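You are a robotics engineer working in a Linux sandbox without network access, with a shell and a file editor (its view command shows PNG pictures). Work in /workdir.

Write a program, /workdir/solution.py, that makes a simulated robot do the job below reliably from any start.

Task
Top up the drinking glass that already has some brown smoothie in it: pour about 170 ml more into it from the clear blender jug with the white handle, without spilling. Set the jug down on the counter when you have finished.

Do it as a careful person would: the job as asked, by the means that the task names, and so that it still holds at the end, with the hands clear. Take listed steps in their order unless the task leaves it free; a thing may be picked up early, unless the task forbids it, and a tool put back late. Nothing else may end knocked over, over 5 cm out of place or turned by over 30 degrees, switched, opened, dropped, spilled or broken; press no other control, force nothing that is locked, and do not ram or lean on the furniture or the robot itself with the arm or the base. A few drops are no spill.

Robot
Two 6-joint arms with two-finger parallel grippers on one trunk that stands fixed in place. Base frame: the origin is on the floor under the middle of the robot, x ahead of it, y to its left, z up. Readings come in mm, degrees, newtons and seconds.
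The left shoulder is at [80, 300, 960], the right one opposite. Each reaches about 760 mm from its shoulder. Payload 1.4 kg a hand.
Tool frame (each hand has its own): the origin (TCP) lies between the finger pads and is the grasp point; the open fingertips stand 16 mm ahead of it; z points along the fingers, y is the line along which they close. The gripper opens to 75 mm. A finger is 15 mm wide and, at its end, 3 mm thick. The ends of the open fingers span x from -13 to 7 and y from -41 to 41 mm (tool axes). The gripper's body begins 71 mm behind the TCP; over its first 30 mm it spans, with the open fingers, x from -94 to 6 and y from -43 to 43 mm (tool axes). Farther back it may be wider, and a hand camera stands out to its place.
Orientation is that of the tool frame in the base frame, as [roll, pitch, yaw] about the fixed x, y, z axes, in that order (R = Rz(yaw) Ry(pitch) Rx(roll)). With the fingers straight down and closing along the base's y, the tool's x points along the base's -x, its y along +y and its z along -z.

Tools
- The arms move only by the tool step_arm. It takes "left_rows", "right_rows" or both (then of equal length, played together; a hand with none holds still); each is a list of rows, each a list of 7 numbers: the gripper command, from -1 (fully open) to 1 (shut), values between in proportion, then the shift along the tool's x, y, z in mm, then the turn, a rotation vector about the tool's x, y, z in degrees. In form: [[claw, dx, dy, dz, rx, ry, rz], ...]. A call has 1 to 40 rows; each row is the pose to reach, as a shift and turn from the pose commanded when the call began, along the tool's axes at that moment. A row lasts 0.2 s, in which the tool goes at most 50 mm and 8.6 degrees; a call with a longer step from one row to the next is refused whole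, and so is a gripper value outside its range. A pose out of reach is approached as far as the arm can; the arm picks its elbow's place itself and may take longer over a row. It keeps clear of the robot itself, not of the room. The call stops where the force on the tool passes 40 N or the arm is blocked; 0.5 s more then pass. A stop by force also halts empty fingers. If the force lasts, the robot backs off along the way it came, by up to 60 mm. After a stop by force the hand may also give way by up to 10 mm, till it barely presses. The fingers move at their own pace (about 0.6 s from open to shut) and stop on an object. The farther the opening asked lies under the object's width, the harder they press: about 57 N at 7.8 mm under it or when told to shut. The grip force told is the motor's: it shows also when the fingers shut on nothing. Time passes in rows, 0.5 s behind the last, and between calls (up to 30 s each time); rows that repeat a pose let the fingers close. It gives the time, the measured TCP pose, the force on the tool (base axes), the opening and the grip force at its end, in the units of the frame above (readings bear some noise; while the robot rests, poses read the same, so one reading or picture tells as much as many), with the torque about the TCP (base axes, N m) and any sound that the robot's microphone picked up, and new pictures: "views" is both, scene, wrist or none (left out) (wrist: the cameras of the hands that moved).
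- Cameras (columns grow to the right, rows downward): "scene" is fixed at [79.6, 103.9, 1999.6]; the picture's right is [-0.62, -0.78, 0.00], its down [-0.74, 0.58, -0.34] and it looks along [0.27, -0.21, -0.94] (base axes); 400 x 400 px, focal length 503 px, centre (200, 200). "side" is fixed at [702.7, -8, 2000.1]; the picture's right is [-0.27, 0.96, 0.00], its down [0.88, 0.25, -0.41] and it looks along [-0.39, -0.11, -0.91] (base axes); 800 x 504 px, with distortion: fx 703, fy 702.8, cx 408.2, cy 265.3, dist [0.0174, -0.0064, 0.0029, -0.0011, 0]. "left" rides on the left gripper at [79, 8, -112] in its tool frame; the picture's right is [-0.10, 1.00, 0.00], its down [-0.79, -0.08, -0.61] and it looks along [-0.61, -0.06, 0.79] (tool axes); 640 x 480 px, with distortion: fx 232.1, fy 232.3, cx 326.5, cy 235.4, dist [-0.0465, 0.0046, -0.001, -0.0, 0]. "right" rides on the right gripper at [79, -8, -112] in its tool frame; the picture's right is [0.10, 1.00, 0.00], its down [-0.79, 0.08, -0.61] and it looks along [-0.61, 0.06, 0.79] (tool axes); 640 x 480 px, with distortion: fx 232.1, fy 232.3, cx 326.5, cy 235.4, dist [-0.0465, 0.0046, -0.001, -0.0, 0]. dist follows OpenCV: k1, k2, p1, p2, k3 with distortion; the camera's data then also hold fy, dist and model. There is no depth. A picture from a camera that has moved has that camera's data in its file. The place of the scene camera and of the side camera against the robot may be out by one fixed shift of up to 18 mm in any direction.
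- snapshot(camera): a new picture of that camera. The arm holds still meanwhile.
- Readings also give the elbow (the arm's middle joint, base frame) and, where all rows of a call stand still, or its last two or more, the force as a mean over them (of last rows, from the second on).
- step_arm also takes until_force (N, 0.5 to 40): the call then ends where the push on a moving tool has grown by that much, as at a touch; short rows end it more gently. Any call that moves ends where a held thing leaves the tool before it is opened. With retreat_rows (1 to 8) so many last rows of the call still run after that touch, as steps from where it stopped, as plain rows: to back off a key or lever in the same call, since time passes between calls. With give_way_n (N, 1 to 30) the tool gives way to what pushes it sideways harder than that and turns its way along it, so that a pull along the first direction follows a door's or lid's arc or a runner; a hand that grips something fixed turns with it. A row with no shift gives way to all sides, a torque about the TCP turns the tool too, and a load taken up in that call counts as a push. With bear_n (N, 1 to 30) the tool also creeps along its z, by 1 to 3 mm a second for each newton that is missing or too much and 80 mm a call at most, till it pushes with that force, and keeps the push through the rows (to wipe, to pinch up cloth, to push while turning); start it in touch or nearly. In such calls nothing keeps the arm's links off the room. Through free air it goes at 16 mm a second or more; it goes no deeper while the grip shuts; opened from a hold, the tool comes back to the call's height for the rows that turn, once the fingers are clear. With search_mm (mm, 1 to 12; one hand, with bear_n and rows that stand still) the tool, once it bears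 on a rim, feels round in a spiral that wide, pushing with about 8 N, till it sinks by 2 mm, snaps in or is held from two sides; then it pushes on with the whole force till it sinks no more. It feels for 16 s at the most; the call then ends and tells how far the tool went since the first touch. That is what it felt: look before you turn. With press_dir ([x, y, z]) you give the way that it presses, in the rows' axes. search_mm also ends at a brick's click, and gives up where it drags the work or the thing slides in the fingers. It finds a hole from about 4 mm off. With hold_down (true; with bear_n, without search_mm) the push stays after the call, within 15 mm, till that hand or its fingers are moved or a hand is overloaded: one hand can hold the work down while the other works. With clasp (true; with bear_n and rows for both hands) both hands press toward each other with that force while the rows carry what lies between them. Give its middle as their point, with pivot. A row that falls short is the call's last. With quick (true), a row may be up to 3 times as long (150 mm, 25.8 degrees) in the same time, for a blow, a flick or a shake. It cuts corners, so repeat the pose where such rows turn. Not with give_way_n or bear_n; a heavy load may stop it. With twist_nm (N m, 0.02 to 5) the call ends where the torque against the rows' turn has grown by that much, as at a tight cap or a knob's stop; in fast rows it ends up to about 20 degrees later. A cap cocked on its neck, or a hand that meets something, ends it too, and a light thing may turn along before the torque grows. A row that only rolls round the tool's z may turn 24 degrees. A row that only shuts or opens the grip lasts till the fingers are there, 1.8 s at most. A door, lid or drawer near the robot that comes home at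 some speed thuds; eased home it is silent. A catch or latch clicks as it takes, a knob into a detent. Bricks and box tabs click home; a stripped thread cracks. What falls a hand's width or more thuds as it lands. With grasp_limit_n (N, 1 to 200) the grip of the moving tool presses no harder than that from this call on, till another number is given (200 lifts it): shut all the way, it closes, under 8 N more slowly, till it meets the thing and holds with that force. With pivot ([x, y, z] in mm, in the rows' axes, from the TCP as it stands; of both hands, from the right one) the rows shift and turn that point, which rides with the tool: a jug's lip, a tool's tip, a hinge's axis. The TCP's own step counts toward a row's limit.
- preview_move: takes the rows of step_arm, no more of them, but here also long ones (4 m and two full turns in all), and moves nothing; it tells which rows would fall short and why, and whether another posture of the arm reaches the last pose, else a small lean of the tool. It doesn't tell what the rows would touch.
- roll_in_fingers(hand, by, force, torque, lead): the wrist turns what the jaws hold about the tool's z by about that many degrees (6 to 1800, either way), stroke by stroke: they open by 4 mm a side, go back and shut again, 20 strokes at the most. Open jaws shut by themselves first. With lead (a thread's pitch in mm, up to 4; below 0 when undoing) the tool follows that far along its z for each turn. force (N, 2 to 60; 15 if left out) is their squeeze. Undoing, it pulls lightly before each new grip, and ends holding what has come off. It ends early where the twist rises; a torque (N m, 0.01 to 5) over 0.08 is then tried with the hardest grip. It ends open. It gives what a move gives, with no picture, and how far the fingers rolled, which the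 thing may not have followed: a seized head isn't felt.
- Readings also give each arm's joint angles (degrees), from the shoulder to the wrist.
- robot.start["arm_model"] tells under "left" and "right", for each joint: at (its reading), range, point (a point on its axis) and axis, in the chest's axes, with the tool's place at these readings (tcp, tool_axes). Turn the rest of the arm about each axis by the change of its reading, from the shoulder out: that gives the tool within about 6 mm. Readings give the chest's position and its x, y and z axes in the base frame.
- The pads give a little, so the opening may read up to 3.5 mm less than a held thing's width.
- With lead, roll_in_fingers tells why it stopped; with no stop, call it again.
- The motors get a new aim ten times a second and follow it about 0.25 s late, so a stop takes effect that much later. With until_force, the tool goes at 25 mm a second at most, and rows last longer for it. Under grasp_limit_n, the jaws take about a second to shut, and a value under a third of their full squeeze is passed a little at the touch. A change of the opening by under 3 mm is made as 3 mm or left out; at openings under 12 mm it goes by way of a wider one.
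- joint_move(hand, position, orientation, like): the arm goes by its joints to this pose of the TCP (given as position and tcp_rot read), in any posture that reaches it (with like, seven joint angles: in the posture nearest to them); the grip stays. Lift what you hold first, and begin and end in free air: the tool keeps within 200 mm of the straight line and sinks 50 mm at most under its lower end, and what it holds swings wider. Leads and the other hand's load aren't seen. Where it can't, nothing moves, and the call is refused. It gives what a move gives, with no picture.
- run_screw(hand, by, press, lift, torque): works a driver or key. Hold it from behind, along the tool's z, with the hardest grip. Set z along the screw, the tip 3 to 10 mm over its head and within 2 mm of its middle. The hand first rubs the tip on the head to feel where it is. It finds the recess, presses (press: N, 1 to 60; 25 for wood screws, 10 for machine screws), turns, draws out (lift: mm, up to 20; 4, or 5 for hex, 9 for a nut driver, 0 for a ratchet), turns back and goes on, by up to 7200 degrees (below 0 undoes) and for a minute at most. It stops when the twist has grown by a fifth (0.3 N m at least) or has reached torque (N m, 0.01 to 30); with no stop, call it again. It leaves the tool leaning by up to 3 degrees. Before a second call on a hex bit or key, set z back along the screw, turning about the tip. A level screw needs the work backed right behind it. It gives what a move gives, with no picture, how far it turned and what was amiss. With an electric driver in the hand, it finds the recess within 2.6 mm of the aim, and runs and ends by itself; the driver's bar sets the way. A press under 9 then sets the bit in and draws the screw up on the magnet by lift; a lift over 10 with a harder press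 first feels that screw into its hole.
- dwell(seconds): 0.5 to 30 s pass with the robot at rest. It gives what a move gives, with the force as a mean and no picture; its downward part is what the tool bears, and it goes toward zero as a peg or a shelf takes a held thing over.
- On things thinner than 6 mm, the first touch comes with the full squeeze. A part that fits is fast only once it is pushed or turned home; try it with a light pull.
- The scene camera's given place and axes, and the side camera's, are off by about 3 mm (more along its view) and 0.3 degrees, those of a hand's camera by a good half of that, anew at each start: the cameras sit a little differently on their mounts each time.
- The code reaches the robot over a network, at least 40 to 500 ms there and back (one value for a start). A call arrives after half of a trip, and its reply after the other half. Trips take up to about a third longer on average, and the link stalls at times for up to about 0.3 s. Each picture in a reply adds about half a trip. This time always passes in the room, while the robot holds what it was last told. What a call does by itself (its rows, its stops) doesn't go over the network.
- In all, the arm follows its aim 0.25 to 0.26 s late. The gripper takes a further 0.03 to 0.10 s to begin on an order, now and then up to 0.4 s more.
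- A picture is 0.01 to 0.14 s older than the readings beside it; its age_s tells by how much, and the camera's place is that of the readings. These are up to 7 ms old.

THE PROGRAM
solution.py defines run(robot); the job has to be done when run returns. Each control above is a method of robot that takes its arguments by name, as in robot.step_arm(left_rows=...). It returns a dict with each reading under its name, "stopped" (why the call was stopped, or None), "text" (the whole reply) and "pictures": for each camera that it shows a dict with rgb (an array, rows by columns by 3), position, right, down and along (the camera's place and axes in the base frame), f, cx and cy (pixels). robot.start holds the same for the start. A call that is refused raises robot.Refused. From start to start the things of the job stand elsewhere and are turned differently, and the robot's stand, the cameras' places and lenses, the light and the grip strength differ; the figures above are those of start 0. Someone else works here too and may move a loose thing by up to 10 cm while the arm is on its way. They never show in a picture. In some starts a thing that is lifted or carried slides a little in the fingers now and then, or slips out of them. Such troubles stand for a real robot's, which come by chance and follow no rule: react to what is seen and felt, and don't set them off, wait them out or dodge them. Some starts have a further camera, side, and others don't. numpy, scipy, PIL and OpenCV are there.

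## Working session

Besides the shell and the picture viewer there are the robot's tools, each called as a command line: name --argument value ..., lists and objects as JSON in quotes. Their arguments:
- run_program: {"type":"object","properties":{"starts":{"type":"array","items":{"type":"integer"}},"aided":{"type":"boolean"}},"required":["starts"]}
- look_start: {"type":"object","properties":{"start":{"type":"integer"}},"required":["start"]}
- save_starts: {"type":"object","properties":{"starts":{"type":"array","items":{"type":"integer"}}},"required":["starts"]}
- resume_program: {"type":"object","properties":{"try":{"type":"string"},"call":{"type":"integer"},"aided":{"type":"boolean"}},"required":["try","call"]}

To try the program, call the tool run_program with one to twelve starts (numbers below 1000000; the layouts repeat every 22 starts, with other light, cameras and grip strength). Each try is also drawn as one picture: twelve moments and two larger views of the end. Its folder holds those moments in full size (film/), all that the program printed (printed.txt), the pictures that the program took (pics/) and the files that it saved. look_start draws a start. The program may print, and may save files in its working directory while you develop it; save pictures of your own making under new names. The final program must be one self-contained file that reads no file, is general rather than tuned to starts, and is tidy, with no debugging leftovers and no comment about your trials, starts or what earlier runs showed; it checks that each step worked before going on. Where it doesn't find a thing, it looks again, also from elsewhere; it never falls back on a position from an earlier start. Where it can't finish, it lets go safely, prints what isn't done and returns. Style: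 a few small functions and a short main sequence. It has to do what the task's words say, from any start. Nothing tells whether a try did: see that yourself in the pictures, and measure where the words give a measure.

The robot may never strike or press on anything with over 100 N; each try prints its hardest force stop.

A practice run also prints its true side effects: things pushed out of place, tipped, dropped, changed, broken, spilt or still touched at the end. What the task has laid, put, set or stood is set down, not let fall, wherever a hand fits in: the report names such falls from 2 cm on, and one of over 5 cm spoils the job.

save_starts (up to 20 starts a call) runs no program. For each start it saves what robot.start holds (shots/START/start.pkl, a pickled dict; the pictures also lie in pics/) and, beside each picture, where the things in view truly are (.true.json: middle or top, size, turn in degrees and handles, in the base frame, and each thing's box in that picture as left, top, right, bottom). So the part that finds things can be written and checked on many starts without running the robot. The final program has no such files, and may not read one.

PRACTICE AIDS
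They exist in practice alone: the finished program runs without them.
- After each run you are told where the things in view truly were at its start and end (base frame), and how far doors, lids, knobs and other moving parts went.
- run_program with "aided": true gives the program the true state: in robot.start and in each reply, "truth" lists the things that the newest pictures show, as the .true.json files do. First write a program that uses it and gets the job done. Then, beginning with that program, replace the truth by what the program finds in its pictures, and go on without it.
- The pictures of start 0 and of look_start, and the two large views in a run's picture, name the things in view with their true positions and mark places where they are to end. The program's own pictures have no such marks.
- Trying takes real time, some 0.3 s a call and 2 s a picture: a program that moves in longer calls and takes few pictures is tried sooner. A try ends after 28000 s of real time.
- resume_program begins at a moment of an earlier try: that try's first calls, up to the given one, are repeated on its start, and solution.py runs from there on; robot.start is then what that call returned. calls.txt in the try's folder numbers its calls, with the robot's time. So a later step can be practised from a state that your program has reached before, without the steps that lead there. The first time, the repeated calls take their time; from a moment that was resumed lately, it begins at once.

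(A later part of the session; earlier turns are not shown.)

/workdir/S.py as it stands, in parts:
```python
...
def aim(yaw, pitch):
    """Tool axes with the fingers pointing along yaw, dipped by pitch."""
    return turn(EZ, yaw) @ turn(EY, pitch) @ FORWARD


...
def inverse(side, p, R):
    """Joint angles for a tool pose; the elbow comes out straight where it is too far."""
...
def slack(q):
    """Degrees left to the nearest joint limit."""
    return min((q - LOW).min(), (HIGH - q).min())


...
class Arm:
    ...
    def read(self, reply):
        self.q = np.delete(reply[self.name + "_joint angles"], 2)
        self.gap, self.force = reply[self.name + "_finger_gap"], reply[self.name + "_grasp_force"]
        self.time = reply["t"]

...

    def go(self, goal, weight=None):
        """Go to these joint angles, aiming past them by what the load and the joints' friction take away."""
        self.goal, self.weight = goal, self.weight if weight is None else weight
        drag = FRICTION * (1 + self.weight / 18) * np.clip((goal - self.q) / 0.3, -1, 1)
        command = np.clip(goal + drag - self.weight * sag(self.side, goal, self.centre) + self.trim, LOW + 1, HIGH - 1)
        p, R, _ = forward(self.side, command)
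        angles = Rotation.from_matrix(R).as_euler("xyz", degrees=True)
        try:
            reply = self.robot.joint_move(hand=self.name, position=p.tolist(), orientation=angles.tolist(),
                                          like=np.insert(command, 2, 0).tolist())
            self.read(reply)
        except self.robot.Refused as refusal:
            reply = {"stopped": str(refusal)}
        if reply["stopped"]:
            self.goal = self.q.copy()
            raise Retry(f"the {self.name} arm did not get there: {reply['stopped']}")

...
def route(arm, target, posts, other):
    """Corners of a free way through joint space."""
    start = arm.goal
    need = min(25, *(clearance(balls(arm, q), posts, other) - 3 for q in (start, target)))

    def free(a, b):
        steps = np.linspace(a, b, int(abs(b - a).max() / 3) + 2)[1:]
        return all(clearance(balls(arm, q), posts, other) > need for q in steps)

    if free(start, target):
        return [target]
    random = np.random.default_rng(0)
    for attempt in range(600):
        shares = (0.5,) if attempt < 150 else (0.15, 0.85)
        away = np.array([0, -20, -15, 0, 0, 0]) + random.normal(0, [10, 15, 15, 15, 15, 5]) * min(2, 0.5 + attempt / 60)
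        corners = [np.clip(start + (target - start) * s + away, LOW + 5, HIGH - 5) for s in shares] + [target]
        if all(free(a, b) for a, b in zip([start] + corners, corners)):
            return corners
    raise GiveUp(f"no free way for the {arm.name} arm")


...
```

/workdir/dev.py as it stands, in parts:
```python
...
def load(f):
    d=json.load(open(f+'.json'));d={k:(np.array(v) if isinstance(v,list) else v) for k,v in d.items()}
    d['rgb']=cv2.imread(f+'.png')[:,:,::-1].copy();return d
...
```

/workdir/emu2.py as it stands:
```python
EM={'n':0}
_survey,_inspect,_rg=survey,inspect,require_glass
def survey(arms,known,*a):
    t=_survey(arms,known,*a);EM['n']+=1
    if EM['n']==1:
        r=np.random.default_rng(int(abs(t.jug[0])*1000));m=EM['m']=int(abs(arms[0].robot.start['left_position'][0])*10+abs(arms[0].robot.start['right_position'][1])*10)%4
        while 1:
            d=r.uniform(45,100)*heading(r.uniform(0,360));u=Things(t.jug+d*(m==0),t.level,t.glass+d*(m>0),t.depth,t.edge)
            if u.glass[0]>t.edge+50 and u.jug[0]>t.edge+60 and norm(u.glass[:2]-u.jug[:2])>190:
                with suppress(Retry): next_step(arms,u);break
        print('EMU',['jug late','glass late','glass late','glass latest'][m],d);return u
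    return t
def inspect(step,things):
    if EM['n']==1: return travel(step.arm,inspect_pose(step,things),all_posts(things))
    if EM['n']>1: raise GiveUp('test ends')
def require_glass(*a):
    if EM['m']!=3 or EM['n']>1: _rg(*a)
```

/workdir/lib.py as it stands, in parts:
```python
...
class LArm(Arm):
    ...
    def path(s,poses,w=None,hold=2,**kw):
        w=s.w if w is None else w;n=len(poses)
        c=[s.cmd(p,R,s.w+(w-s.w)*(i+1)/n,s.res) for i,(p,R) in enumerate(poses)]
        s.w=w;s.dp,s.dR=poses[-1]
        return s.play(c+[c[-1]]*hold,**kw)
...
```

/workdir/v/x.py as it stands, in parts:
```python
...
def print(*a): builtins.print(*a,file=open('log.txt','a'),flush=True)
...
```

```bash
cd /workdir && cat src/g_act.py src/h_main.py
```

```text
# Looking round and reaching -----------------------------------------------------------------------

def views(arms):
    """Pictures of those hand cameras whose place could be found, and of the scene camera."""
    pics = [arm.look() for arm in arms]
    return [pic for pic in pics if pic["placed"]] + [snap(arms[0].robot, "scene")]


def survey(arms, known, first_view=0):
    """Draw both hands back and find the things; look from elsewhere till they show."""
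    for view in range(first_view, first_view + 6):
        for arm in arms:
            with suppress(Retry):
                travel(arm, rest_pose(arm, view), all_posts(known) if known else [])
        things = find_things(views(arms))
        if things:
            return things
    raise GiveUp("the jug and the glass are not both seen standing on the counter")


def require_glass(pics, things, jug):
    """Where the glass does not show in its place but elsewhere, note that place and break off."""
    if fit(pics, glass_outline, (things.glass, np.eye(3)), things.depth, [4, 4, 0, 0, 0, 0, 2])[2] < 0.22:
        glass, _, score = find_glass(pics, jug)
        if score > 0.33 and norm(glass[0] - things.glass) > 15:
            things.glass[:] = glass[0]
            raise Retry("the glass has been moved")


def inspect(step, things):
    """Go near the handle and see that nothing has been moved meanwhile."""
    travel(step.arm, inspect_pose(step, things), all_posts(things))
    pics, known = views((step.arm, step.arm.other)), upright(*things.jug)
    jug, _, score = best_fit(fit(pics, whole_jug_outline, pose, things.level, [6, 6, 0, 0, 0, 4, 2])
                             for pose in [known] + jug_guesses(pics, known[0]))
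    if score < 0.22 or norm(jug[0] - known[0]) > 15 or norm(rotvec(jug[1] @ known[1].T)) > 10:
        raise Retry("the jug is no longer where it was")
    require_glass(pics, things, jug)
    things.jug[:] = stance(jug)


def reach_handle(step, things):
    """Bring the open fingers round the handle, sighting it on the way."""
    arm, jug = step.arm, upright(*things.jug)
    arm.grip(AJAR)
    travel(arm, arm.joints(*drawn_back(compose(jug, step.grip), APPROACH)), all_posts(things))
    for back in (APPROACH, 48):
        arm.line(*drawn_back(compose(jug, step.grip), back))
        arm.settle()
        pics, spread = [arm.look(False)], [9, 9, 8, 2.5, 2.5, 3, 1]
        jug, _, score = best_fit(fit(pics, jug_outline, raised(jug, by), things.level, spread, GRIP_POINT, 60)
                                 for by in (0, 15, -15))
        if score < 0.3:
            raise Retry("the handle is not before the hand")
    arm.line(*compose(jug, step.grip), step=20)
    arm.settle()


# Holding and carrying the jug ---------------------------------------------------------------------

# Specks of equal volume that fill the jug.
INSIDE = np.random.default_rng(0).uniform([-62, -62, JUG_SHAPE[0]], [62, 62, JUG_HEIGHT], (40000, 3))
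SPECK = np.ptp(INSIDE, axis=0).prod() / len(INSIDE) / 1000
INSIDE = INSIDE[norm(INSIDE[:, :2]) < radius(JUG_SHAPE, INSIDE[:, 2])]


def surface_height(millilitres, up):
    """How far this much smoothie reaches along the vertical, given in the jug's axes."""
    return np.sort(INSIDE @ up)[int(millilitres / SPECK)]


def brim_tilt(millilitres):
    """The tilt at which this much smoothie comes up to the spout."""
    for tilt in np.arange(30, 88, 0.5):
        up = turn(EY, tilt)[2]
        if surface_height(max(millilitres, 0), up) > (LIP - 10 * EX) @ up:
            break
    return tilt


def lip_of(jug):
    return jug[0] + jug[1] @ LIP


def foot_of(jug):
    """The lowest point of the jug's foot."""
    return jug[0] - jug[1] @ unit(jug[1][2] * [1, 1, 0] + 1e-9) * radius(JUG_WALL, 0)


def swung(jug, spin):
    """The jug turned about the point where it is held."""
    return compose(jug, about(GRIP_POINT, turn(spin, 1)))


def sight_jug(pics, last, planned, millilitres, usual):
    """Pose and score of the held jug; sought ever farther from where it was till it scores about as usual."""
    slipped = (swung(planned, spin) for spin in product((-20, 0, 20), (0, 12, 24, 36), (-44, -22, 0, 22, 44)))
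    grounded = (jug for jug in slipped if abs(foot_of(jug)[2] - COUNTER) < 16)
    best = (None, 0.13)
    for guesses, swing, doubt, enough in (([last], 2.5, 0, 0.92), ([planned, swung(planned, 14 * EY)], 7, 0.02, 0.8),
                                          (grounded, 8, 0.07, 0)):
        for guess in guesses:
            level, spread = surface_height(millilitres, guess[1][2]), [4, 4, 6, swing, swing, swing, 3]
            jug, _, score = fit(pics, whole_jug_outline, guess, level, spread, GRIP_POINT)
            best = max(best, (jug, score - doubt), key=lambda seen: seen[1])
        if best[1] > enough * max(usual, 0.2):
            break
    return best


class Load:
    """The jug in one hand; grip is the tool in the jug's axes, as last seen."""

    def __init__(self, step, things):
        self.arm, self.grip, self.planned = step.arm, step.grip, step.grip
        self.home = self.target = upright(*things.jug)
        self.content, self.trouble, self.pics, self.score = volume(JUG_SHAPE, things.level), None, [], 0.25

    def pose(self):
        return compose(self.arm.pose(), undo(self.grip))

    def swing(self):
        return norm(rotvec(self.grip[1] @ self.planned[1].T))

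    def fallen(self):
        """Whether the jug has left the fingers, or has slipped in them till it leans on the counter."""
        return self.arm.empty() or self.swing() > 21 and foot_of(self.pose())[2] < COUNTER + 8

    def joints(self, jug, weight):
        """Joint angles for this pose; at the joints' limits the jug's turn gives way first, its place last."""
        def misfit(q):
            p, R = compose(self.arm.pose(q), undo(self.grip))
            return np.r_[p - jug[0], rotvec(R @ jug[1].T) * [3, 3, 0.5]]

        q = self.arm.joints(*compose(jug, self.grip))
        give = weight * sag(self.arm.side, q, self.arm.centre)
        low, high = LOW + 2 + np.maximum(give, 0), HIGH - 2 + np.minimum(give, 0)
        return least_squares(misfit, np.clip(q, low + 0.1, high - 0.1), bounds=(low, high)).x

    def steer(self, jug, share):
        """Bring the jug to this pose, bearing this share of its weight."""
        self.target, self.arm.centre = jug, mass_centre(jug, self.grip)
        weight = share * (5 + 0.0103 * self.content)
        try:
            self.arm.go(self.joints(jug, weight), weight)
        except Retry as trouble:
            self.trouble = trouble

    def move(self, jug, share=1.0, gain=0.5):
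        """Steer a jug that has not fallen; gain trims away the error that is left."""
        if not self.fallen():
            self.steer(jug, share)
            self.arm.trim = self.arm.trim + gain * np.clip(self.arm.goal - self.arm.q, -1.5, 1.5)

    def sight(self, pic):
        """The jug's pose by the other hand's picture, the scene camera's and this hand's; None if unseen."""
        body, planned = balls(self.arm, self.arm.q), compose(self.arm.pose(), undo(self.planned))
        self.pics = [hide(pic, body), hide(snap(self.arm.robot, "scene"), body)]
        jug, self.score = sight_jug(self.pics + [self.arm.look(False)], self.pose(), planned, self.content, self.score)
        if not jug:
            self.trouble = Retry("the jug is not to be seen in the fingers")
        return jug

    def check(self, pic=None):
        """See how the jug sits in the fingers."""
        self.arm.rest()
        jug = self.sight(pic or self.arm.other.look(False))
        if jug:
            self.grip = compose(undo(jug), self.arm.pose())
        return jug

    def require_firm(self):
        if self.trouble:
            raise self.trouble
        if self.arm.empty() or self.arm.force < 25 or self.arm.gap > 21:
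            raise Retry("the handle does not sit firmly in the fingers")
        if self.swing() > 21 or norm(self.grip[0] - self.planned[0]) > 35:
            raise Retry("the jug has slid in the fingers")


def slide_jug(load, place, yaw):
    """Draw the jug to this place and turn it there, with its foot on the counter."""
    start = load.pose()
    spot = np.r_[start[0][:2] + place - load.home[0][:2], start[0][2]]
    corners = [start, (spot, start[1]), (spot, turn(EZ, yaw)), (spot, turn(EZ, yaw))]
    for a, b in zip(corners, corners[1:]):
        for pose in between(a, b, strides(a, b, 30)):
            load.move(pose, 0.3, 0.3)
            load.require_firm()
    load.arm.trim = np.zeros(6)
    load.move(load.pose(), 0, 0)


def pick_up(load):
    """Take the jug's weight over bit by bit, and see that it has come up with the hand."""
    start = load.pose()
    for share, lift in ((0.3, 0), (0.6, 2), (0.88, 4), (1, LIFT)):
        load.move(raised(start, lift), share, 0)
        load.require_firm()
    for _ in range(2):
        load.check()
        load.require_firm()
        load.move(raised(load.home, LIFT))


def carry(load, glass, jug):
    """Carry the jug low round the glass to this pose, stopping for a look at it after each stride."""
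    for pose in way_round(glass, load.target, jug, strides(load.target, jug)):
        if load.fallen():
            return
        load.move(pose)
        load.check()
        yield


def put_down(load, glass):
    """Take the jug to its home, lower it onto the counter and hand its weight over."""
    load.check()
    for _ in carry(load, glass, raised(load.home, LIFT)):
        pass
    for lift in (10, 4):
        load.move(raised(load.home, lift), 1, 0)
    trim = load.arm.trim
    for share in (0.8, 0.55, 0.3, 0):
        load.arm.trim = share * trim
        load.move(load.home, share, 0)


def stand_up(load):
    """See that the jug stands; where it leans on the fingers, go with its handle as it rocks back onto its foot."""
    for _ in range(3):
        jug, hand, load.arm.trim = load.check() or load.pose(), load.arm.pose()[1], np.zeros(6)
        foot, axis, tilt = foot_of(jug), unit(np.cross(jug[1][:, 2], EZ)), tilt_of(jug)
        if load.arm.empty() or tilt < 6 and load.arm.weight < 2:
            return
        for angle in np.linspace(0, tilt, int(tilt / 7) + 2)[1:]:
            pose = raised(compose(about(foot, turn(axis, angle)), jug), COUNTER - foot[2])
            load.grip = (load.grip[0], pose[1].T @ hand)
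            load.steer(pose, 0.15)


def let_go(arm):
    """Free the handle and draw the fingers straight back from where they are."""
    if not arm.empty():
        arm.grip(AJAR)
    arm.goal, arm.weight, arm.trim = arm.q, 0.0, np.zeros(6)
    arm.line(*drawn_back(arm.pose(), APPROACH))


# Pouring ------------------------------------------------------------------------------------------

class Watch:
    """The free hand's camera at its lookout. Keeps the glass's place and level as this camera has them."""

    def __init__(self, load, lookout, things):
        self.arm, self.glass, self.depth = load.arm.other, things.glass, things.depth
        travel(self.arm, lookout, glass_post(self.glass), [placed(load.pose(), JUG_BALLS)])
        self.arm.settle()
        self.look(True)

    def look(self, anew):
        """Millilitres in the glass. Anew, the camera's place and the glass's are found afresh."""
        if anew:
            self.view = self.arm.look()
        else:
            self.view = dict(self.view, rgb=snap(self.arm.robot, self.arm.name)["rgb"])
            del self.view["colours"]
        spread = [6, 6, 3, 0, 0, 0, 2] if anew else [1, 1, 1, 0, 0, 0, 6]
        glass, self.depth, score = fit([self.view], glass_outline, (self.glass, np.eye(3)), self.depth, spread)
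        if score < 0.2:
            raise Retry("the glass is not to be seen where it was")
        self.glass = glass[0] if anew else self.glass
        return volume(GLASS_SHAPE, self.depth)


def take_aim(load, watch, yaw):
    """Tilt the jug till the smoothie is nearly at the spout, with the lip over the glass."""
    last = brim_tilt(load.content) - 6
    for i, tilt in enumerate([*np.linspace(0, last, 7), *[last] * 6]):
        load.move(pour_pose(watch.glass, yaw, tilt))
        watch.look(True)
        if tilt > 40:
            load.arm.look()
        jug = load.check(watch.view)
        load.require_firm()
        if i > 6 and norm(lip_of(jug) - lip_of(pour_pose(watch.glass, yaw, tilt))) < 9:
            return
    raise Retry("the lip is not seen to come to rest over the glass")


def hold_lip(load, watch):
    """Keep the lip over the glass should the jug slide a little in the fingers."""
    guess, jug = load.pose(), load.sight(watch.view)
    if not jug or norm(lip_of(jug) - lip_of(load.target)) > 25:
        raise Retry("the jug has shifted over the glass")
    load.grip = (load.grip[0] - 0.3 * (lip_of(jug) - lip_of(guess)) @ guess[1], load.grip[1])
    load.require_firm()


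def pour(load, watch, yaw, goal):
    """Tilt on, keeping a gentle stream, till the glass is about to hold the goal; then stop the stream."""
    tilt, amount, rate = tilt_of(load.target), watch.look(False), 0
    total, limit = load.content + amount, brim_tilt(load.content + amount - goal) + 6
    while amount + 0.8 * rate < goal:
        if goal - amount > 20 + 3 * rate:
            hold_lip(load, watch)
        tilt += np.clip(0.07 * (np.clip((goal - amount) / 5, 7, 18) - rate), -3, 1.2)
        if tilt > limit:
            raise Retry("the level in the glass does not rise as it should")
        then, had = load.arm.time, amount
        load.move(pour_pose(watch.glass, yaw, tilt), gain=0.3)
        amount = watch.look(False)
        rate, load.content = (amount - had) / (load.arm.time - then), total - amount
    for _ in range(2):
        load.move(pour_pose(watch.glass, yaw, tilt - 5))


def fill_glass(load, step, things, wanted):
    """Pour so many millilitres under the other hand's eye, and right the jug again."""
    glass = things.glass
    try:
        watch = Watch(load, step.lookout, things)
        glass, goal = watch.glass, watch.look(False) + wanted
        take_aim(load, watch, step.yaw)
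        for _ in range(3):
            if watch.look(False) > goal - 6:
                return
            pour(load, watch, step.yaw, goal)
    finally:
        tilt = tilt_of(load.target)
        for tilt in np.linspace(tilt, 0, int(tilt / 11) + 2)[1:]:
            load.check()
            load.move(pour_pose(glass, step.yaw, tilt))
        travel(step.arm.other, rest_pose(step.arm.other), glass_post(glass), [placed(load.pose(), JUG_BALLS)])
# Main sequence ------------------------------------------------------------------------------------

def wake(robot):
    """Both arms, with hands that stand low drawn up clear of the counter."""
    reference = speckles(robot.start["pictures"]["scene"])
    arms = left, right = Arm(robot, "left", reference), Arm(robot, "right", reference)
    left.other, right.other = right, left
    for arm in arms:
        if arm.q[2] > 105:
            with suppress(Retry):
                arm.line(arm.pose()[0] + [-30, 0, 130], arm.pose()[1])
    return arms


def serve(load, step, things, wanted):
    """Lift the jug, pour from it, and set it down again whatever happens."""
    try:
        pick_up(load)
        for _ in carry(load, things.glass, pour_pose(things.glass, step.yaw, 0)):
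            load.require_firm()
            require_glass(load.pics, things, load.pose())
        fill_glass(load, step, things, wanted)
    finally:
        put_down(load, things.glass)
        stand_up(load)


def use_jug(step, things, wanted):
    """Take the handle, pour or slide the jug round for a better grip, and let go."""
    reach_handle(step, things)
    load = Load(step, things)
    try:
        step.arm.grip(SHUT)
        load.require_firm()
        if step.lookout is None:
            slide_jug(load, step.place, step.yaw)
        else:
            serve(load, step, things, wanted)
    finally:
        things.jug[:] = stance(load.target)
        let_go(step.arm)


def take_step(arms, things, wanted):
    """Plan and do one step; tells whether it was the pour."""
    step = next_step(arms, things)
    inspect(step, things)
    use_jug(step, things, wanted)
    return step.lookout is not None


def run(robot):
    arms, added, failures = wake(robot), 0, 0
    try:
        things = survey(arms, None)
        before = volume(GLASS_SHAPE, things.depth)
        for _ in range(14):
            try:
                poured = take_step(arms, things, AMOUNT - added)
            except Retry as trouble:
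                print("Looking again:", trouble)
                poured, failures = False, failures + 1
            things = survey(arms, things, failures)
            added = volume(GLASS_SHAPE, things.depth) - before
            if added > AMOUNT - (30 if poured else 15):
                print(f"Done: about {added:.0f} ml poured into the glass, and the jug stands on the counter.")
                return
        raise GiveUp("the steps keep failing")
    except GiveUp as trouble:
        print(f"Not done: {trouble}. About {added:.0f} of the {AMOUNT:.0f} ml were last seen added to the glass.")
```

```bash
cd /workdir && cat src/a_base.py src/f_hold.py; cat dbg.py
```

```text
"""Top up the glass of smoothie from the blender jug, and set the jug down again.

The jug and the glass are found by laying their outlines on the pictures' edges. One hand takes the jug's handle,
having first slid the jug round where the handle cannot be poured from as it stands. It tilts the jug over the glass
while the other hand's camera measures the level. Units are mm, degrees, newtons and millilitres.
"""
from collections import namedtuple
from contextlib import suppress
from itertools import product, takewhile

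import cv2
import numpy as np
from scipy.interpolate import CubicSpline
from scipy.ndimage import maximum_filter1d
from scipy.optimize import least_squares
from scipy.spatial.transform import Rotation

EX, EY, EZ = np.eye(3)
AMOUNT = 170.0

# The arms: joint ranges, N m a radian, degrees lost to friction, and the TCP from the wrist.
FORWARD = np.array([[0, 0, 1.0], [0, 1, 0], [-1, 0, 0]])
SIDE = {"left": 1, "right": -1}
LOW = np.array([-148, -88, 16, -88, 2, -118.0])
HIGH = np.array([173, 118, 175, 88, 178, 118.0])
STIFFNESS = np.array([80, 80, 80, 10, 10, 10.0])
FRICTION = np.array([0.18, 0.55, 0.5, 0.3, 0.3, 0.2])
WRIST = np.array([166.3, 0, -44])
AJAR, SHUT = -0.25, 1

# The counter's height, and a grid on it for matching its pattern.
COUNTER, CELL = 940.0, 1.5
MAP = np.dstack([*np.mgrid[300:1050:CELL, -600:600:CELL], np.full((500, 800), COUNTER)])

# The vessels in their own axes: z up from the foot, x toward the spout. A shape is floor height, radius and slope.
JUG_SHAPE, JUG_WALL, JUG_HEIGHT = (45.3, 49.3, 0.064), (0, 49.4, 0.064), 245.0
GLASS_SHAPE, GLASS_RADIUS, GLASS_HEIGHT = (7.3, 30.0, 0.09), 42.0, 114.0
LIP = np.array([75, 0, JUG_HEIGHT])
GRIP_POINT, GRIP_LEAN = np.array([-115.0, 0, 177]), 4
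HANDLE_KNOTS = np.array([(-67, 230), (-82, 232), (-96.5, 228), (-107, 216), (-113.4, 200), (-115.2, 180),
                         (-113, 160.5), (-108.2, 141), (-101.7, 123), (-92, 107), (-79, 95), (-60, 85)])

# The hand and the jug as balls (x, y, z, radius), for keeping them clear of things.
HAND_BALLS = np.array([[-3, 32, 4, 14], [-3, -32, 4, 14], [-22, 28, -32, 28], [-22, -28, -32, 28],
                       [-18, 22, -85, 32], [-18, -22, -85, 32], [-70, 22, -85, 32], [-70, -22, -85, 32],
                       [-44, 0, -125, 42], [-44, 0, -170, 58], [85, 0, -118, 22], [40, 0, -118, 14]], float)
JUG_BALLS = np.array([[0, 0, 40, 62], [0, 0, 110, 64], [0, 0, 195, 80], [-90, 0, 200, 38], [-85, 0, 125, 38]], float)

# Grips on the handle as (dip, skew), with their extra cost; how high the jug is carried; how far a hand stands off.
GRIPS = {(10, 0): 0, (20, 0): 0.15, (3, 0): 0.2, (30, 0): 0.3, (10, 25): 0.1, (3, 25): 0.3, (10, 50): 0.2,
         (25, 50): 0.3, (10, -10): 0.5, (25, -10): 0.6, (15, 85): 0.3, (-12, 0): 0.4, (-12, -10): 0.7}
LIFT, APPROACH = 20.0, 78.0

Things = namedtuple("Things", "jug level glass depth edge")
Step = namedtuple("Step", "cost arm grip yaw lookout place", defaults=[None] * 5)


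class GiveUp(Exception):
    """The job cannot go on."""


class Retry(Exception):
    """A step did not work; look again and plan anew."""


# Poses --------------------------------------------------------------------------------------------

def turn(axis, degrees):
    return cv2.Rodrigues(np.asarray(axis, float) * np.radians(degrees))[0]


def rotvec(R):
    return Rotation.from_matrix(R).as_rotvec(degrees=True)


def norm(v):
    return np.linalg.norm(v, axis=-1)


def unit(v):
    return v / norm(v)[..., None]


def bearing(v):
    return np.degrees(np.arctan2(v[1], v[0]))


def heading(degrees):
    return np.array([np.cos(np.radians(degrees)), np.sin(np.radians(degrees)), 0])


def aim(yaw, pitch):
    """Tool axes with the fingers pointing along yaw, dipped by pitch."""
    return turn(EZ, yaw) @ turn(EY, pitch) @ FORWARD


def compose(a, b):
    """Pose b, given in the axes of pose a, in the axes that a is given in. A pose is (place, axes)."""
    return a[0] + a[1] @ b[0], a[1] @ b[1]


def undo(a):
    return -a[1].T @ a[0], a[1].T


def about(point, R):
    """The pose that turns things about a point."""
    return point - R @ point, R


def tilt_of(pose):
    return np.degrees(np.arccos(np.clip(pose[1][2, 2], -1, 1)))


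def raised(pose, by):
    return pose[0] + by * EZ, pose[1]


def upright(x, y, yaw, lift=0.0):
    return np.array([x, y, COUNTER + lift]), turn(EZ, yaw)


def stance(pose):
    """Place on the counter and yaw."""
    return np.r_[pose[0][:2], bearing(pose[1][:, 0])]


def strides(a, b, step=40):
    """How many moves of about this length lead from pose a to pose b."""
    return int(max(norm(b[0] - a[0]), 3 * norm(rotvec(b[1] @ a[1].T))) / step) + 1


def between(a, b, count):
    """Poses along the straight way from pose a (left out) to pose b."""
    spin = rotvec(b[1] @ a[1].T)
    return [(a[0] + (b[0] - a[0]) * t, turn(spin, t) @ a[1]) for t in np.arange(1, count + 1) / count]




# An arm's joints ----------------------------------------------------------------------------------

def forward(side, q):
    """Tool place, tool axes, and shoulder, elbow and the two wrist points."""
    R = turn(EZ, -side * q[0])
    points = [np.array([60, 300.0 * side, 960]) + 20 * R[:, 0]]
    for angle, link in ((q[1], [0, 0, 264]), (q[2] - 90, [245, 0, 60]), (q[3], [74, 0, 0])):
        R = R @ turn(EY, angle)
        points.append(points[-1] + R @ link)
    R = R @ turn(EZ, side * (q[4] - 90)) @ turn(EX, -side * q[5])
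    return points[-1] + R @ WRIST, R @ FORWARD, np.array(points)


def inverse(side, p, R):
    """Joint angles for a tool pose; the elbow comes out straight where it is too far."""
    R = R @ FORWARD.T
    w = p - R @ WRIST - [60, 300.0 * side, 960]
    swing = np.arctan2(w[1], w[0])
    M = turn(EZ, -np.degrees(swing)) @ R
    pitch = np.arctan2(-M[2, 0], M[0, 0])
    r, z = np.hypot(w[0], w[1]) - 20 - 74 * np.cos(pitch), w[2] + 74 * np.sin(pitch)
    d, fore = np.hypot(r, z), np.hypot(245, 60)
    q2 = np.arctan2(r, z) - np.arccos(np.clip((264**2 + d**2 - fore**2) / (528 * d), -1, 1))
    q3 = np.arccos(np.clip((d**2 - 264**2 - fore**2) / (528 * fore), -1, 1)) + np.arctan2(60, 245)
    q5 = np.pi / 2 + side * np.arcsin(np.clip(M[1, 0], -1, 1))
    q6 = side * np.arctan2(M[1, 2], M[1, 1])
    return np.degrees([-side * swing, q2, q3, pitch - q2 - q3 + np.pi / 2, q5, q6])


def jacobian(side, q, point):
    """Motion of a point on the tool (mm) and turn of the tool for one radian at each joint."""
    _, R, points = forward(side, q)
    base = turn(EZ, -side * q[0])
    up = base @ turn(EY, q[1] + q[2] + q[3] - 90) @ EZ
    axes = np.array([-side * EZ, base[:, 1], base[:, 1], base[:, 1], side * up, -side * R[:, 2]])
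    origins = np.vstack([[60, 300.0 * side, 960], points, points[3]])
    return np.hstack([np.cross(axes, point - origins), axes]).T


def sag(side, q, centre):
    """Degrees that each joint gives for one newton of load at this point of the tool."""
    p, R, _ = forward(side, q)
    return -np.degrees(jacobian(side, q, p + R @ centre)[2] / 1000 / STIFFNESS)


def slack(q):
    """Degrees left to the nearest joint limit."""
    return min((q - LOW).min(), (HIGH - q).min())
# Choosing hand, grip and way to pour --------------------------------------------------------------

def grip_pose(side, pitch, skew):
    """The tool in the jug's axes, from one side, with one finger through the handle's loop."""
    R = turn(EY, GRIP_LEAN) @ aim(-(90 - skew) * side, pitch)
    return GRIP_POINT + 5 * R[:, 2], R


def drawn_back(pose, by):
    return pose[0] - by * pose[1][:, 2], pose[1]


def mass_centre(jug, grip):
    """The middle of the load in the tool's axes; it runs toward the lip as the jug tilts."""
    return (np.array([0.2, 0, 0.3]) * tilt_of(jug) + 95 * EZ - grip[0]) @ grip[1]


def pour_pose(glass, yaw, tilt):
    """The jug with its lip over the glass, or beside it while it is still nearly upright."""
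    R, (c, s, _) = turn(EZ, yaw) @ turn(EY, tilt), heading(tilt)
    lip = glass + EZ * max(GLASS_HEIGHT + 32 + max(0, 64 - tilt), LIFT + JUG_HEIGHT * c - 17 * s)
    return lip - heading(yaw) * (7 + 1.3 * max(0, 52 - tilt)) - R @ LIP, R


def margin(arm, grip, jugs, glass):
    """Room left to the joint limits (degrees) and to the glass (mm) while the arm holds the jug in these poses."""
    least = 40
    for jug in jugs:
        q = arm.joints(*compose(jug, grip))
        if min(least, slack(q)) <= 0:
            return 0
        strained = q - 10.5 * sag(arm.side, q, mass_centre(jug, grip))
        least = min(least, slack(q), slack(strained), post_room(balls(arm, q), glass_post(glass)) - 5)
    return least


def reach_margin(arm, grip, jug, glass):
    """The same for taking the standing jug, or letting go of it."""
    least = 40
    for back in (0, APPROACH / 2, APPROACH):
        q = arm.joints(*drawn_back(compose(upright(*jug), grip), back))
        if min(least, slack(q) - 3) <= 0:
            return 0
        least = min(least, slack(q) - 3, post_room(balls(arm, q), glass_post(glass)) - 3)
    return least


def penalty(room):
    return 3 / room if room > 1 else np.inf


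def lookouts(arm, glass):
    """Places round the glass that this hand's camera can take: cost, joint angles, eye, way of looking, balls."""
    for around, distance, askew in product(range(80, 300, 10), (250, 300, 360, 430), (0, 12, -12, 24, -24)):
        eye, yaw = glass + distance * heading(around) + 130 * EZ, around + 180 + askew
        R = aim(yaw, np.degrees(np.arctan2(130, distance - 35)) - 2 + abs(askew) / 12)
        q = arm.joints(eye - R @ [79, 8 * arm.side, -112], R)
        if slack(q) > 3:
            yield distance / 600 + abs(askew) / 200 + 1 / slack(q), q, eye, heading(yaw), balls(arm, q)


def best_lookout(arm, grip, yaw, glass, places):
    """Cost and joint angles of the place that best shows the glass and the tilted jug, clear of the pouring arm."""
    jugs = [pour_pose(glass, yaw, tilt) for tilt in (0, 30, 60, 80)]
    bodies = [np.vstack([balls(arm, arm.joints(*compose(jug, grip))), placed(jug, JUG_BALLS)]) for jug in jugs]
    best = (np.inf, None)
    for cost, q, eye, ahead, body in places:
        cost += (unit(glass - eye) @ heading(yaw)) ** 2
        ray = np.c_[np.linspace(eye, glass + 60 * EZ, 10), np.linspace(5, 35, 10)][:-2]
        if cost < best[0] and unit(jugs[2][0] - eye) @ ahead > 0.75 and ball_room(ray, np.vstack(bodies[2:])) > 0:
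            best = min(best, (cost + penalty(ball_room(body, np.vstack(bodies)) - 20), q), key=lambda b: b[0])
    return best


def pour_steps(arm, grip, glass, places):
    """Ways that the spout may point while this hand pours, the jug being on the robot's side of the glass."""
    steps = []
    for yaw in range(-60, 101, 10):
        cost = penalty(margin(arm, grip, [pour_pose(glass, yaw, tilt) for tilt in (80, 55, 30, 0)], glass) - 4)
        if cost < np.inf:
            view, lookout = best_lookout(arm, grip, yaw, glass, places)
            steps.append(Step(cost + view + max(0, abs(yaw) - 80) / 100, arm, grip, yaw, lookout))
    return sorted(steps, key=lambda step: step.cost)


def way_round(glass, a, b, count):
    """Poses from pose a (left out) to pose b, on a curve that passes the glass on the robot's side."""
    ends = [(np.hypot(*(p - glass)[:2]), bearing(p - glass) % 360, p[2] - glass[2]) for p, _ in (a, b)]
    curve = np.linspace(*ends, count + 1)[1:]
    return [(glass + r * heading(angle) + z * EZ, R) for (r, angle, z), (_, R) in zip(curve, between(a, b, count))]


def carry_cost(step, jug, glass):
    """Cost of carrying the jug from its place to where the pour begins."""
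    swing = abs(bearing(jug - glass) % 360 - (step.yaw + 180))
    way = [upright(*jug, LIFT + 10)] + way_round(glass, upright(*jug, LIFT), pour_pose(glass, step.yaw, 0), 8)
    if swing > 135 or min(post_room(placed(pose, JUG_BALLS), glass_post(glass)) for pose in way) < 18:
        return np.inf
    return penalty(margin(step.arm, step.grip, way, glass)) + (swing / 110) ** 2


def best_plan(holds, things, place):
    """The first step of the cheapest plan in which the jug may be slid to this place and turned there."""
    jugs = [np.r_[place, things.jug[2] + yaw] for yaw in range(0, 360, 6)] + [things.jug]
    best, slides, glass = [Step(np.inf)] * len(jugs), [], things.glass
    for hold, pours in holds:
        *ring, now = [reach_margin(hold.arm, hold.grip, jug, glass) for jug in jugs]
        safe = np.r_[np.minimum(ring, (np.minimum(np.roll(ring, 1), np.roll(ring, -1)) + ring) / 2), now]
        for i in np.flatnonzero(safe > 1):
            cost = hold.cost + penalty(safe[i])
            for step in pours:
                if cost + step.cost < best[i].cost:
                    step = step._replace(cost=cost + step.cost + carry_cost(step, jugs[i], glass))
                    best[i] = min(best[i], step, key=lambda s: s.cost)
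            for way in (1, -1):
                for k in takewhile(lambda k: ring[k] > 0, (i + way * np.arange(30)) % len(ring)):
                    slides.append((i, k, hold._replace(cost=cost + penalty(ring[k]), yaw=jugs[k][2], place=place)))
    for i, k, step in slides * 3:
        if step.cost + best[k].cost < best[i].cost:
            best[i] = step._replace(cost=step.cost + best[k].cost)
    return best[-1]


def next_step(arms, things):
    """A hand and a grip to pour with, or to slide the jug with, so that a better grip can follow."""
    holds, here, glass = [], things.jug[:2], things.glass
    for arm in arms:
        places = list(lookouts(arm.other, glass))
        for side, ((pitch, skew), extra) in product((1, -1), GRIPS.items()):
            grip = grip_pose(side, pitch, skew)
            pours = pour_steps(arm, grip, glass, places) if skew == 0 and pitch < 30 else []
            holds.append((Step(1 + extra, arm, grip), pours))
    nearer, aside = np.clip(here[0] - things.edge - 75, 0, 60), 50 * np.sign(glass[1] - here[1])
    shifts = [by for by in product({0, -nearer}, (0, aside)) if not any(by) or norm(here + by - glass[:2]) > 200]
    plans = [best_plan(holds, things, here + by) for by in shifts]
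    step = plans[np.argmin([plan.cost + norm(by) / 200 for plan, by in zip(plans, shifts)])]
    if step.arm is None:
        raise Retry("no hand can take the jug's handle and pour from here")
    return step


def inspect_pose(step, things):
    """On the way to the handle, looking down at the jug and the counter."""
    arm, posts = step.arm, all_posts(things)
    handle, R = compose(upright(*things.jug), step.grip)
    near = handle - 110 * heading(bearing(R[:, 2])) + 30 * EZ
    for p in np.linspace(near, arm.pose(rest_pose(arm))[0], 15):
        q = arm.joints(p, aim(bearing(handle - p), 38))
        if slack(q) > 5 and post_room(balls(arm, q), posts) > 25:
            return q
    return rest_pose(arm)
import builtins,pickle,traceback
np.set_printoptions(precision=1,suppress=True,linewidth=200)
def print(*a): builtins.print(*a,file=open('log.txt','a'),flush=True)
DBG={'t':0,'truth':[],'rec':[],'jug':None,'glass':None}
def true_jug(t):
    c=np.array(t['centre']);h=np.array(t['handles'][0])
    def res(x):
        R=turn(EZ,x[0])@turn(EY,x[1])@turn(EX,x[2])
        return np.r_[(c+R@[-90,0,54]-h)/0.5,((bearing(R[:,0])-t['yaw']+180)%360-180)/0.3,(np.degrees(np.arccos(R[2,2]))-t['tilt'])/0.3]
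    x=min((least_squares(res,[t['yaw'],s*t['tilt']+.1,0.1]) for s in (1,-1)),key=lambda r:r.cost).x
    R=turn(EZ,x[0])@turn(EY,x[1])@turn(EX,x[2]);return c-R@[-27,0,122.5],R
class Spy:
    def __init__(s,r): s.r=r;s.start=r.start;s.Refused=r.Refused;s.note(r.start)
    def note(s,rep):
        DBG['t']=rep.get('t',DBG['t'])
        if 't' in rep: DBG['rep']=rep
        for t in rep.get('truth') or []:
            if 'jug' in t['name']: DBG['jug']=t
            if 'patterned' in t['name']: DBG['glass']=np.r_[t['centre'][:2],940]
        if rep.get('stopped'): print('  STOPPED',rep['t'],rep['stopped'])
        if 'thud' in rep.get('text',''): print('  SOUND',rep['t'],rep['text'][-200:])
    def __getattr__(s,k):
        def f(**a):
            if 'like' in a: DBG['cmd']=np.delete(a['like'],2)
            rep=getattr(s.r,k)(**a);s.note(rep);return rep
        return f
def wrap(owner,name,after):
    f=owner[name] if isinstance(owner,dict) else getattr(owner,name)
    def g(*a,**k):
        r=f(*a,**k);after(r,*a,**k);return r
    if isinstance(owner,dict): owner[name]=g
    else: setattr(owner,name,g)
def slim(p): return {k:v for k,v in p.items() if k!='colours'}
def tj():
    t=DBG['jug'];return f"true yaw {t['yaw']} tilt {t['tilt']} {t['centre']}" if t else ''
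GL=globals();SC=[];NS=[1]
FITS=[];PICS={}
import zlib
def keep(p):
    k=(zlib.crc32(p['rgb'][::8,::8].tobytes()),zlib.crc32(p['hidden'][::4,::4].tobytes()) if 'hidden' in p else 0,zlib.crc32(np.array(p['position']).tobytes()))
    if k not in PICS:
        PICS[k]={n:v for n,v in slim(p).items() if n not in('rgb','hidden')}
        for n in('rgb','hidden'):
            if n in p: f=f'tmp_{len(PICS)}{n}.npy';np.save(f,p[n]);PICS[k][n]=f
    return k
def a_fit(r,pics,outline,pose,level,*a,**k):
    SC.append(round(float(r[2]),2))
    FITS.append(dict(t=DBG['t'],pics=[keep(p) for p in pics],outline=outline.__name__,start=(pose,level),args=a,result=r,jug=DBG['jug'],glass=DBG['glass']))
wrap(GL,'fit',a_fit)
_go=Arm.go
MOVES=[]
def go(s,*a,**k):
    q0=s.q.copy()
    try: _go(s,*a,**k)
    finally:
        w=s.weight*sag(s.side,s.goal,s.centre);rel=''
        if s.gap<40 and DBG['jug'] and 'grip' in DBG:
            j=true_jug(DBG['jug']);g=compose(undo(j),s.pose());rel=f"inhand {g[0]-DBG['grip'][0]} {rotvec(DBG['grip'][1]@g[1].T)} foot {j[0][2]-940-50*np.sin(np.radians(tilt_of(j))):.0f} tilt {tilt_of(j):.0f}"
        MOVES.append((s.side,q0,s.goal.copy(),w,s.trim.copy(),s.q.copy(),s.weight,DBG.get('cmd')))
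        builtins.print(f"{DBG['t']:.1f}",s.name[0],'goal',s.goal.round().astype(int),'q-goal',s.q-s.goal,'err',s.pose()[0]-s.pose(s.goal)[0],'w',round(s.weight,1),'gap',s.gap,DBG['rep'][s.name+'_grasp_force'],rel,file=open('moves.txt','a'))
Arm.go=go
def a_find(r,pics):
    if r:
        DBG.setdefault('first',r);DBG['last']=r
        if DBG['jug']: DBG['off']=r.glass-DBG['glass']
    print(f"{DBG['t']:.0f} find",len(pics),sorted(SC[-26:-14])[::-1][:3],max(SC[-14:]),*( [r.jug,round(r.level,1),r.glass[:2],round(r.depth,1)] if r else [None]),tj(),DBG['glass'])
wrap(GL,'find_things',a_find)
def a_step(st,*a):
    z=(turn(EY,-GRIP_LEAN)@st.grip[1])[:,2];b=bearing(z);print(f"PLAN {st.arm.name[0].upper()}{'+' if b<0 else '-'} p{np.degrees(np.arcsin(-z[2])):.0f} s{90-abs(b):.0f} {'POUR' if st.lookout is not None else 'turn'} {(st.yaw+180)%360-180:.0f} ({st.cost:.2f})",'' if st.place is None else (st.place-a[1].jug[:2]).round());DBG['grip']=st.grip
wrap(GL,'next_step',a_step)
wrap(GL,'inspect',lambda r,*a:print(f"{DBG['t']:.0f} inspect",SC[-6:]))
wrap(GL,'require_glass',lambda r,*a:FITS[-2]['outline']=='glass_outline' and FITS[-9]['outline']=='glass_outline' and print(f"{DBG['t']:.0f} glass low",SC[-15],max(SC[-14:])))
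wrap(GL,'reach_handle',lambda r,*a:print(f"{DBG['t']:.0f} reach",SC[-6:],best_fit(f['result'] for f in FITS[-3:])[0][0],tj()))
def terr(j):
    if not DBG['jug']: return ''
    T=true_jug(DBG['jug']);return f"err {j[0]-T[0]-DBG['off']} {rotvec(T[1].T@j[1])}"
def lip_true():
    if not DBG['jug']: return ''
    j=true_jug(DBG['jug']);return j[0]+j[1]@LIP-DBG['glass']
def a_sight(j,s,pic):
    FITS[-1]['all']=FITS[-1]['pics'];FITS[-1]['planned']=compose(s.arm.pose(),undo(s.planned));w=DBG.get('w')
    if not j: return print(f"{DBG['t']:.0f} sight None",SC[-NS[0]:],tj())
    g=compose(undo(j),s.arm.pose());tt=DBG['jug'] and DBG['jug']['tilt']
    if w and pic is w.view: print(f"{DBG['t']:.1f} lip",SC[-NS[0]-1:],int(pic['placed']),f"{w.depth:.1f} ml {volume(GLASS_SHAPE,w.depth):.0f} tilt {tilt_of(s.target):.1f} {tilt_of(j):.1f}",tt,'seen',lip_of(j)-w.glass,'true',lip_true(),g[0]-DBG['grip'][0],rotvec(DBG['grip'][1]@g[1].T))
    else: print(f"{DBG['t']:.0f} check",SC[-NS[0]:],'gap',s.arm.gap,g[0]-DBG['grip'][0],rotvec(DBG['grip'][1]@g[1].T),terr(j),tt)
_sight=Load.sight
def sight(s,pic):
    n=len(SC);r=_sight(s,pic);NS[0]=min(4,len(SC)-n);SC[-4:]=SC[-4:] if len(SC)-n<=4 else [len(SC)-n]+sorted(SC[n:])[-3:];a_sight(r,s,pic)
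    if OWN and (DBG.setdefault('k',0)%2==0):
        a=s.arm;keep=a.model.copy(),list(a.records);own=a.look();a.model,a.records=keep
        own['modelpose']=a.pose();PICS[id(own['rgb'])]=own;FITS[-1]['own']=id(own['rgb'])
    DBG['k']=DBG.get('k',0)+1
    return r
OWN=False
Load.sight=sight
wrap(Watch,'look',lambda r,w,a:DBG.update(w=w))
_pour=pour
def pour(load,watch,yaw,goal):
    print(f"{DBG['t']:.0f} POUR brim {brim_tilt(load.content)} have {volume(GLASS_SHAPE,watch.depth):.0f} goal {goal:.0f}");DBG['w']=watch;_pour(load,watch,yaw,goal)
wrap(GL,'fill_glass',lambda r,*a:print(f"{DBG['t']:.0f} filled {DBG['w'].depth:.1f} ml {volume(GLASS_SHAPE,DBG['w'].depth):.0f}"))
_run=run
def run(robot):
    try: _run(Spy(robot))
    except Exception: print(*traceback.format_exc().splitlines()[-1:],[f.name for f in traceback.extract_tb(__import__('sys').exc_info()[2])],SC[-2:])
    a,b=DBG.get('first'),DBG.get('last')
    print('END',DBG['t'],a and f'glass +{volume(GLASS_SHAPE,b.depth)-volume(GLASS_SHAPE,a.depth):.0f} jug -{volume(JUG_SHAPE,a.level)-volume(JUG_SHAPE,b.level):.0f}')
    pickle.dump((FITS,{k:{n:cv2.imencode('.png',np.load(v))[1] if n in ('rgb','hidden') else v for n,v in slim(p).items()} for k,p in PICS.items()}),open('rec.pkl','wb'))
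    pickle.dump(MOVES,open('moves.pkl','wb'))
    import glob,os,resource
    for f in glob.glob('tmp_*.npy'): os.remove(f)
    print('MEM',resource.getrusage(resource.RUSAGE_SELF).ru_maxrss//1024)
```

```bash
cd /workdir && cp -r src src_bak9 && python - <<'E'
import re
def sub(f,a,b):
    s=open(f).read(); assert s.count(a)==1,(f,a,s.count(a)); open(f,'w').write(s.replace(a,b))
sub('src/c_arm.py','''    def go(self, goal, weight=None):
        """Go to these joint angles, aiming past them by what the load and the joints' friction take away."""
''','''    def go(self, goal, weight=None, splits=2):
        """Go to these joint angles, aiming past them by what load and friction take away; if refused, in halves."""
''')
sub('src/c_arm.py','''            reply = {"stopped": str(refusal)}
''','''            if splits:
                self.go((self.q + goal) / 2, splits=splits - 1)
                return self.go(goal, splits=splits - 1)
            reply = {"stopped": str(refusal)}
''')
sub('src/d_plan.py','''    random = np.random.default_rng(0)
''','')
sub('src/d_plan.py','''away = np.array([0, -20, -15, 0, 0, 0]) + random.normal(''','''away = np.array([0, -20, -15, 0, 0, 0]) + RANDOM.normal(''')
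sub('src/a_base.py','''AMOUNT = 170.0
''','''AMOUNT = 170.0
RANDOM = np.random.default_rng(0)
''')
sub('src/g_act.py','INSIDE = np.random.default_rng(0).uniform','INSIDE = RANDOM.uniform')
E
./mk.sh; python - <<'E'
import sys; sys.path.insert(0,'/workdir')
from S import *
np.set_printoptions(precision=1,suppress=True)
for v in [(250, 285, 1150, -10, 36), (275, 250, 1230, -10, 48), (260, 380, 1190, -22, 42),(305, 245, 1250, -10, 38),(305,370,1205,-18,31),(305,370,1190,-18,31),(300,360,1160,-18,31),(310,365,1190,-18,30),(315,375,1180,-20,30),(280,360,1150,-16,32)]:
    x,y,z,yaw,p=v
    q=inverse(1,np.array([x,y,z]),aim(yaw,p)); print(v,q,round(slack(q),1))
E
grep -n "random" src/*.py; grep -n "next_step\|take_step\|survey\|\.go" mc.py emu.py emu2.py
```

```text
(250, 285, 1150, -10, 36) [ -2.7 -42.8 103.   66.4  79.8  -7.5] 21.6
(275, 250, 1230, -10, 48) [ 14.8 -11.3  54.7  94.7  93.2   3.6] -6.7
(260, 380, 1190, -22, 42) [-45.6 -13.   69.6 100.5  46.6 -58.4] -12.5
(305, 245, 1250, -10, 38) [ 14.5 -13.4  58.3  83.2  93.6   2.8] 4.8
(305, 370, 1205, -18, 31) [-39.3 -18.5  79.   77.6  43.9 -38.7] 10.4
(305, 370, 1190, -18, 31) [-39.3 -20.9  84.8  74.1  43.9 -38.7] 13.9
(300, 360, 1160, -18, 31) [-37.6 -27.   96.5  67.3  45.  -37. ] 20.7
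(310, 365, 1190, -18, 30) [-37.5 -22.   86.6  70.9  44.5 -36. ] 17.1
(315, 375, 1180, -20, 30) [-39.8 -19.9  87.5  71.3  41.6 -40.6] 16.7
(280, 360, 1150, -16, 32) [-40.9 -30.6  99.6  69.9  44.8 -39.1] 18.1
src/a_base.py:20:RANDOM = np.random.default_rng(0)
src/e_see.py:112:    random, x, spread = np.random.default_rng(0), np.zeros(7), np.array(spread) + 1e-4
src/e_see.py:124:            tries = random.multivariate_normal(step, cover, 800)
mc.py:9:        a=Arm.__new__(Arm);a.name=n;a.side=SIDE[n];a.model=np.zeros(12);a.q=a.goal=rest_pose(a);A.append(a)
mc.py:32:        try: s=S.next_step(A,t)
emu.py:10:            a.robot.step_arm(grasp_limit_n=3,**{a.name+'_rows':[[0.1,0,0,0,0,0,0]]});a.go(a.goal);a.robot.step_arm(**rows);a.go(a.goal);print('EMU at',EM['n'],a.gap,a.force)
emu.py:11:            a.robot.step_arm(grasp_limit_n=200,**rows);a.go(a.goal)
emu.py:14:    arms=wake(robot);things=survey(arms,None)
emu.py:16:        try: p=take_step(arms,things,170)
emu.py:18:        things=survey(arms,things)
emu.py:19:        if EM['done']: next_step(arms,things);return
emu2.py:2:_survey,_inspect,_rg=survey,inspect,require_glass
emu2.py:3:def survey(arms,known,*a):
emu2.py:4:    t=_survey(arms,known,*a);EM['n']+=1
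emu2.py:10:                with suppress(Retry): next_step(arms,u);break
```

```bash
cd /workdir && python - <<'E'
import sys; sys.path.insert(0,'/workdir')
from S import *
import glob, json
np.set_printoptions(precision=1,suppress=True)
for v in [(250, 285, 1150, -10, 36),(275,245,1205,-8,38),(270,240,1200,-5,39),(265,230,1195,0,38),(250,225,1180,0,38),(255,350,1150,-18,34),(255,350,1130,-20,34),(255,360,1140,-18,33),(260,365,1150,-16,33),(260,370,1140,-20,32),(250,340,1150,-22,35)]:
    x,y,z,yaw,p=v
    R=aim(yaw,p);P=np.array([x,y,z])
    q=inverse(1,P,R); print(v,q,round(slack(q),1),P+R@[79,8,-112])
import os
fs=sorted(glob.glob('shots/*/pics/*scene*.true.json'))+sorted(glob.glob('shots/*/*scene*.true.json'))
print(len(fs))
xs=[]
for f in fs:
    d=json.load(open(f))
    d=d if isinstance(d,list) else d.get('things',d)
    for t in d:
        if 'jug' in t['name']: xs.append((*t['centre'][:2],*t['handles'][0][:2]))
xs=np.array(xs);print(xs.min(0),xs.max(0))
E
```

```text
(250, 285, 1150, -10, 36) [ -2.7 -42.8 103.   66.4  79.8  -7.5] 21.6 [ 116.4  316.7 1151.9]
(275, 245, 1205, -8, 38) [ 19.9 -27.2  80.9  74.9  99.3   7.4] 13.1 [ 140.6  272.  1211.7]
(270, 240, 1200, -5, 39) [ 25.2 -26.9  81.2  76.5 105.5  13. ] 11.5 [ 134.5  259.9 1209.1]
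(265, 230, 1195, 0, 38) [ 34.7 -26.9  82.6  77.8 116.7  23.1] 10.2 [ 128.1  238.  1201.7]
(250, 225, 1180, 0, 38) [ 41.1 -30.   87.7  78.4 121.2  28.2] 9.6 [ 113.1  233.  1186.7]
(255, 350, 1150, -18, 34) [-44.2 -31.7  97.3  79.7  42.8 -46.7] 8.3 [ 127.2  400.  1147.1]
(255, 350, 1130, -20, 34) [-45.1 -32.9 102.8  78.1  41.3 -50.2] 9.9 [ 129.   404.4 1127.1]
(255, 360, 1140, -18, 33) [-48.3 -31.3 100.   79.6  39.8 -51.2] 8.4 [ 127.2  409.9 1134.7]
(260, 365, 1150, -16, 33) [-47.4 -30.3  97.4  78.3  41.4 -47.4] 9.7 [ 130.6  410.4 1144.7]
(260, 370, 1140, -20, 32) [-51.  -27.9  98.6  81.8  36.7 -56.9] 6.2 [ 134.1  424.3 1132.4]
(250, 340, 1150, -22, 35) [-43.1 -30.8  95.8  84.1  42.  -51.1] 3.9 [ 125.9  398.8 1149.5]
40
[ 435. -297.  344. -373.] [640. -63. 659.   0.]
```

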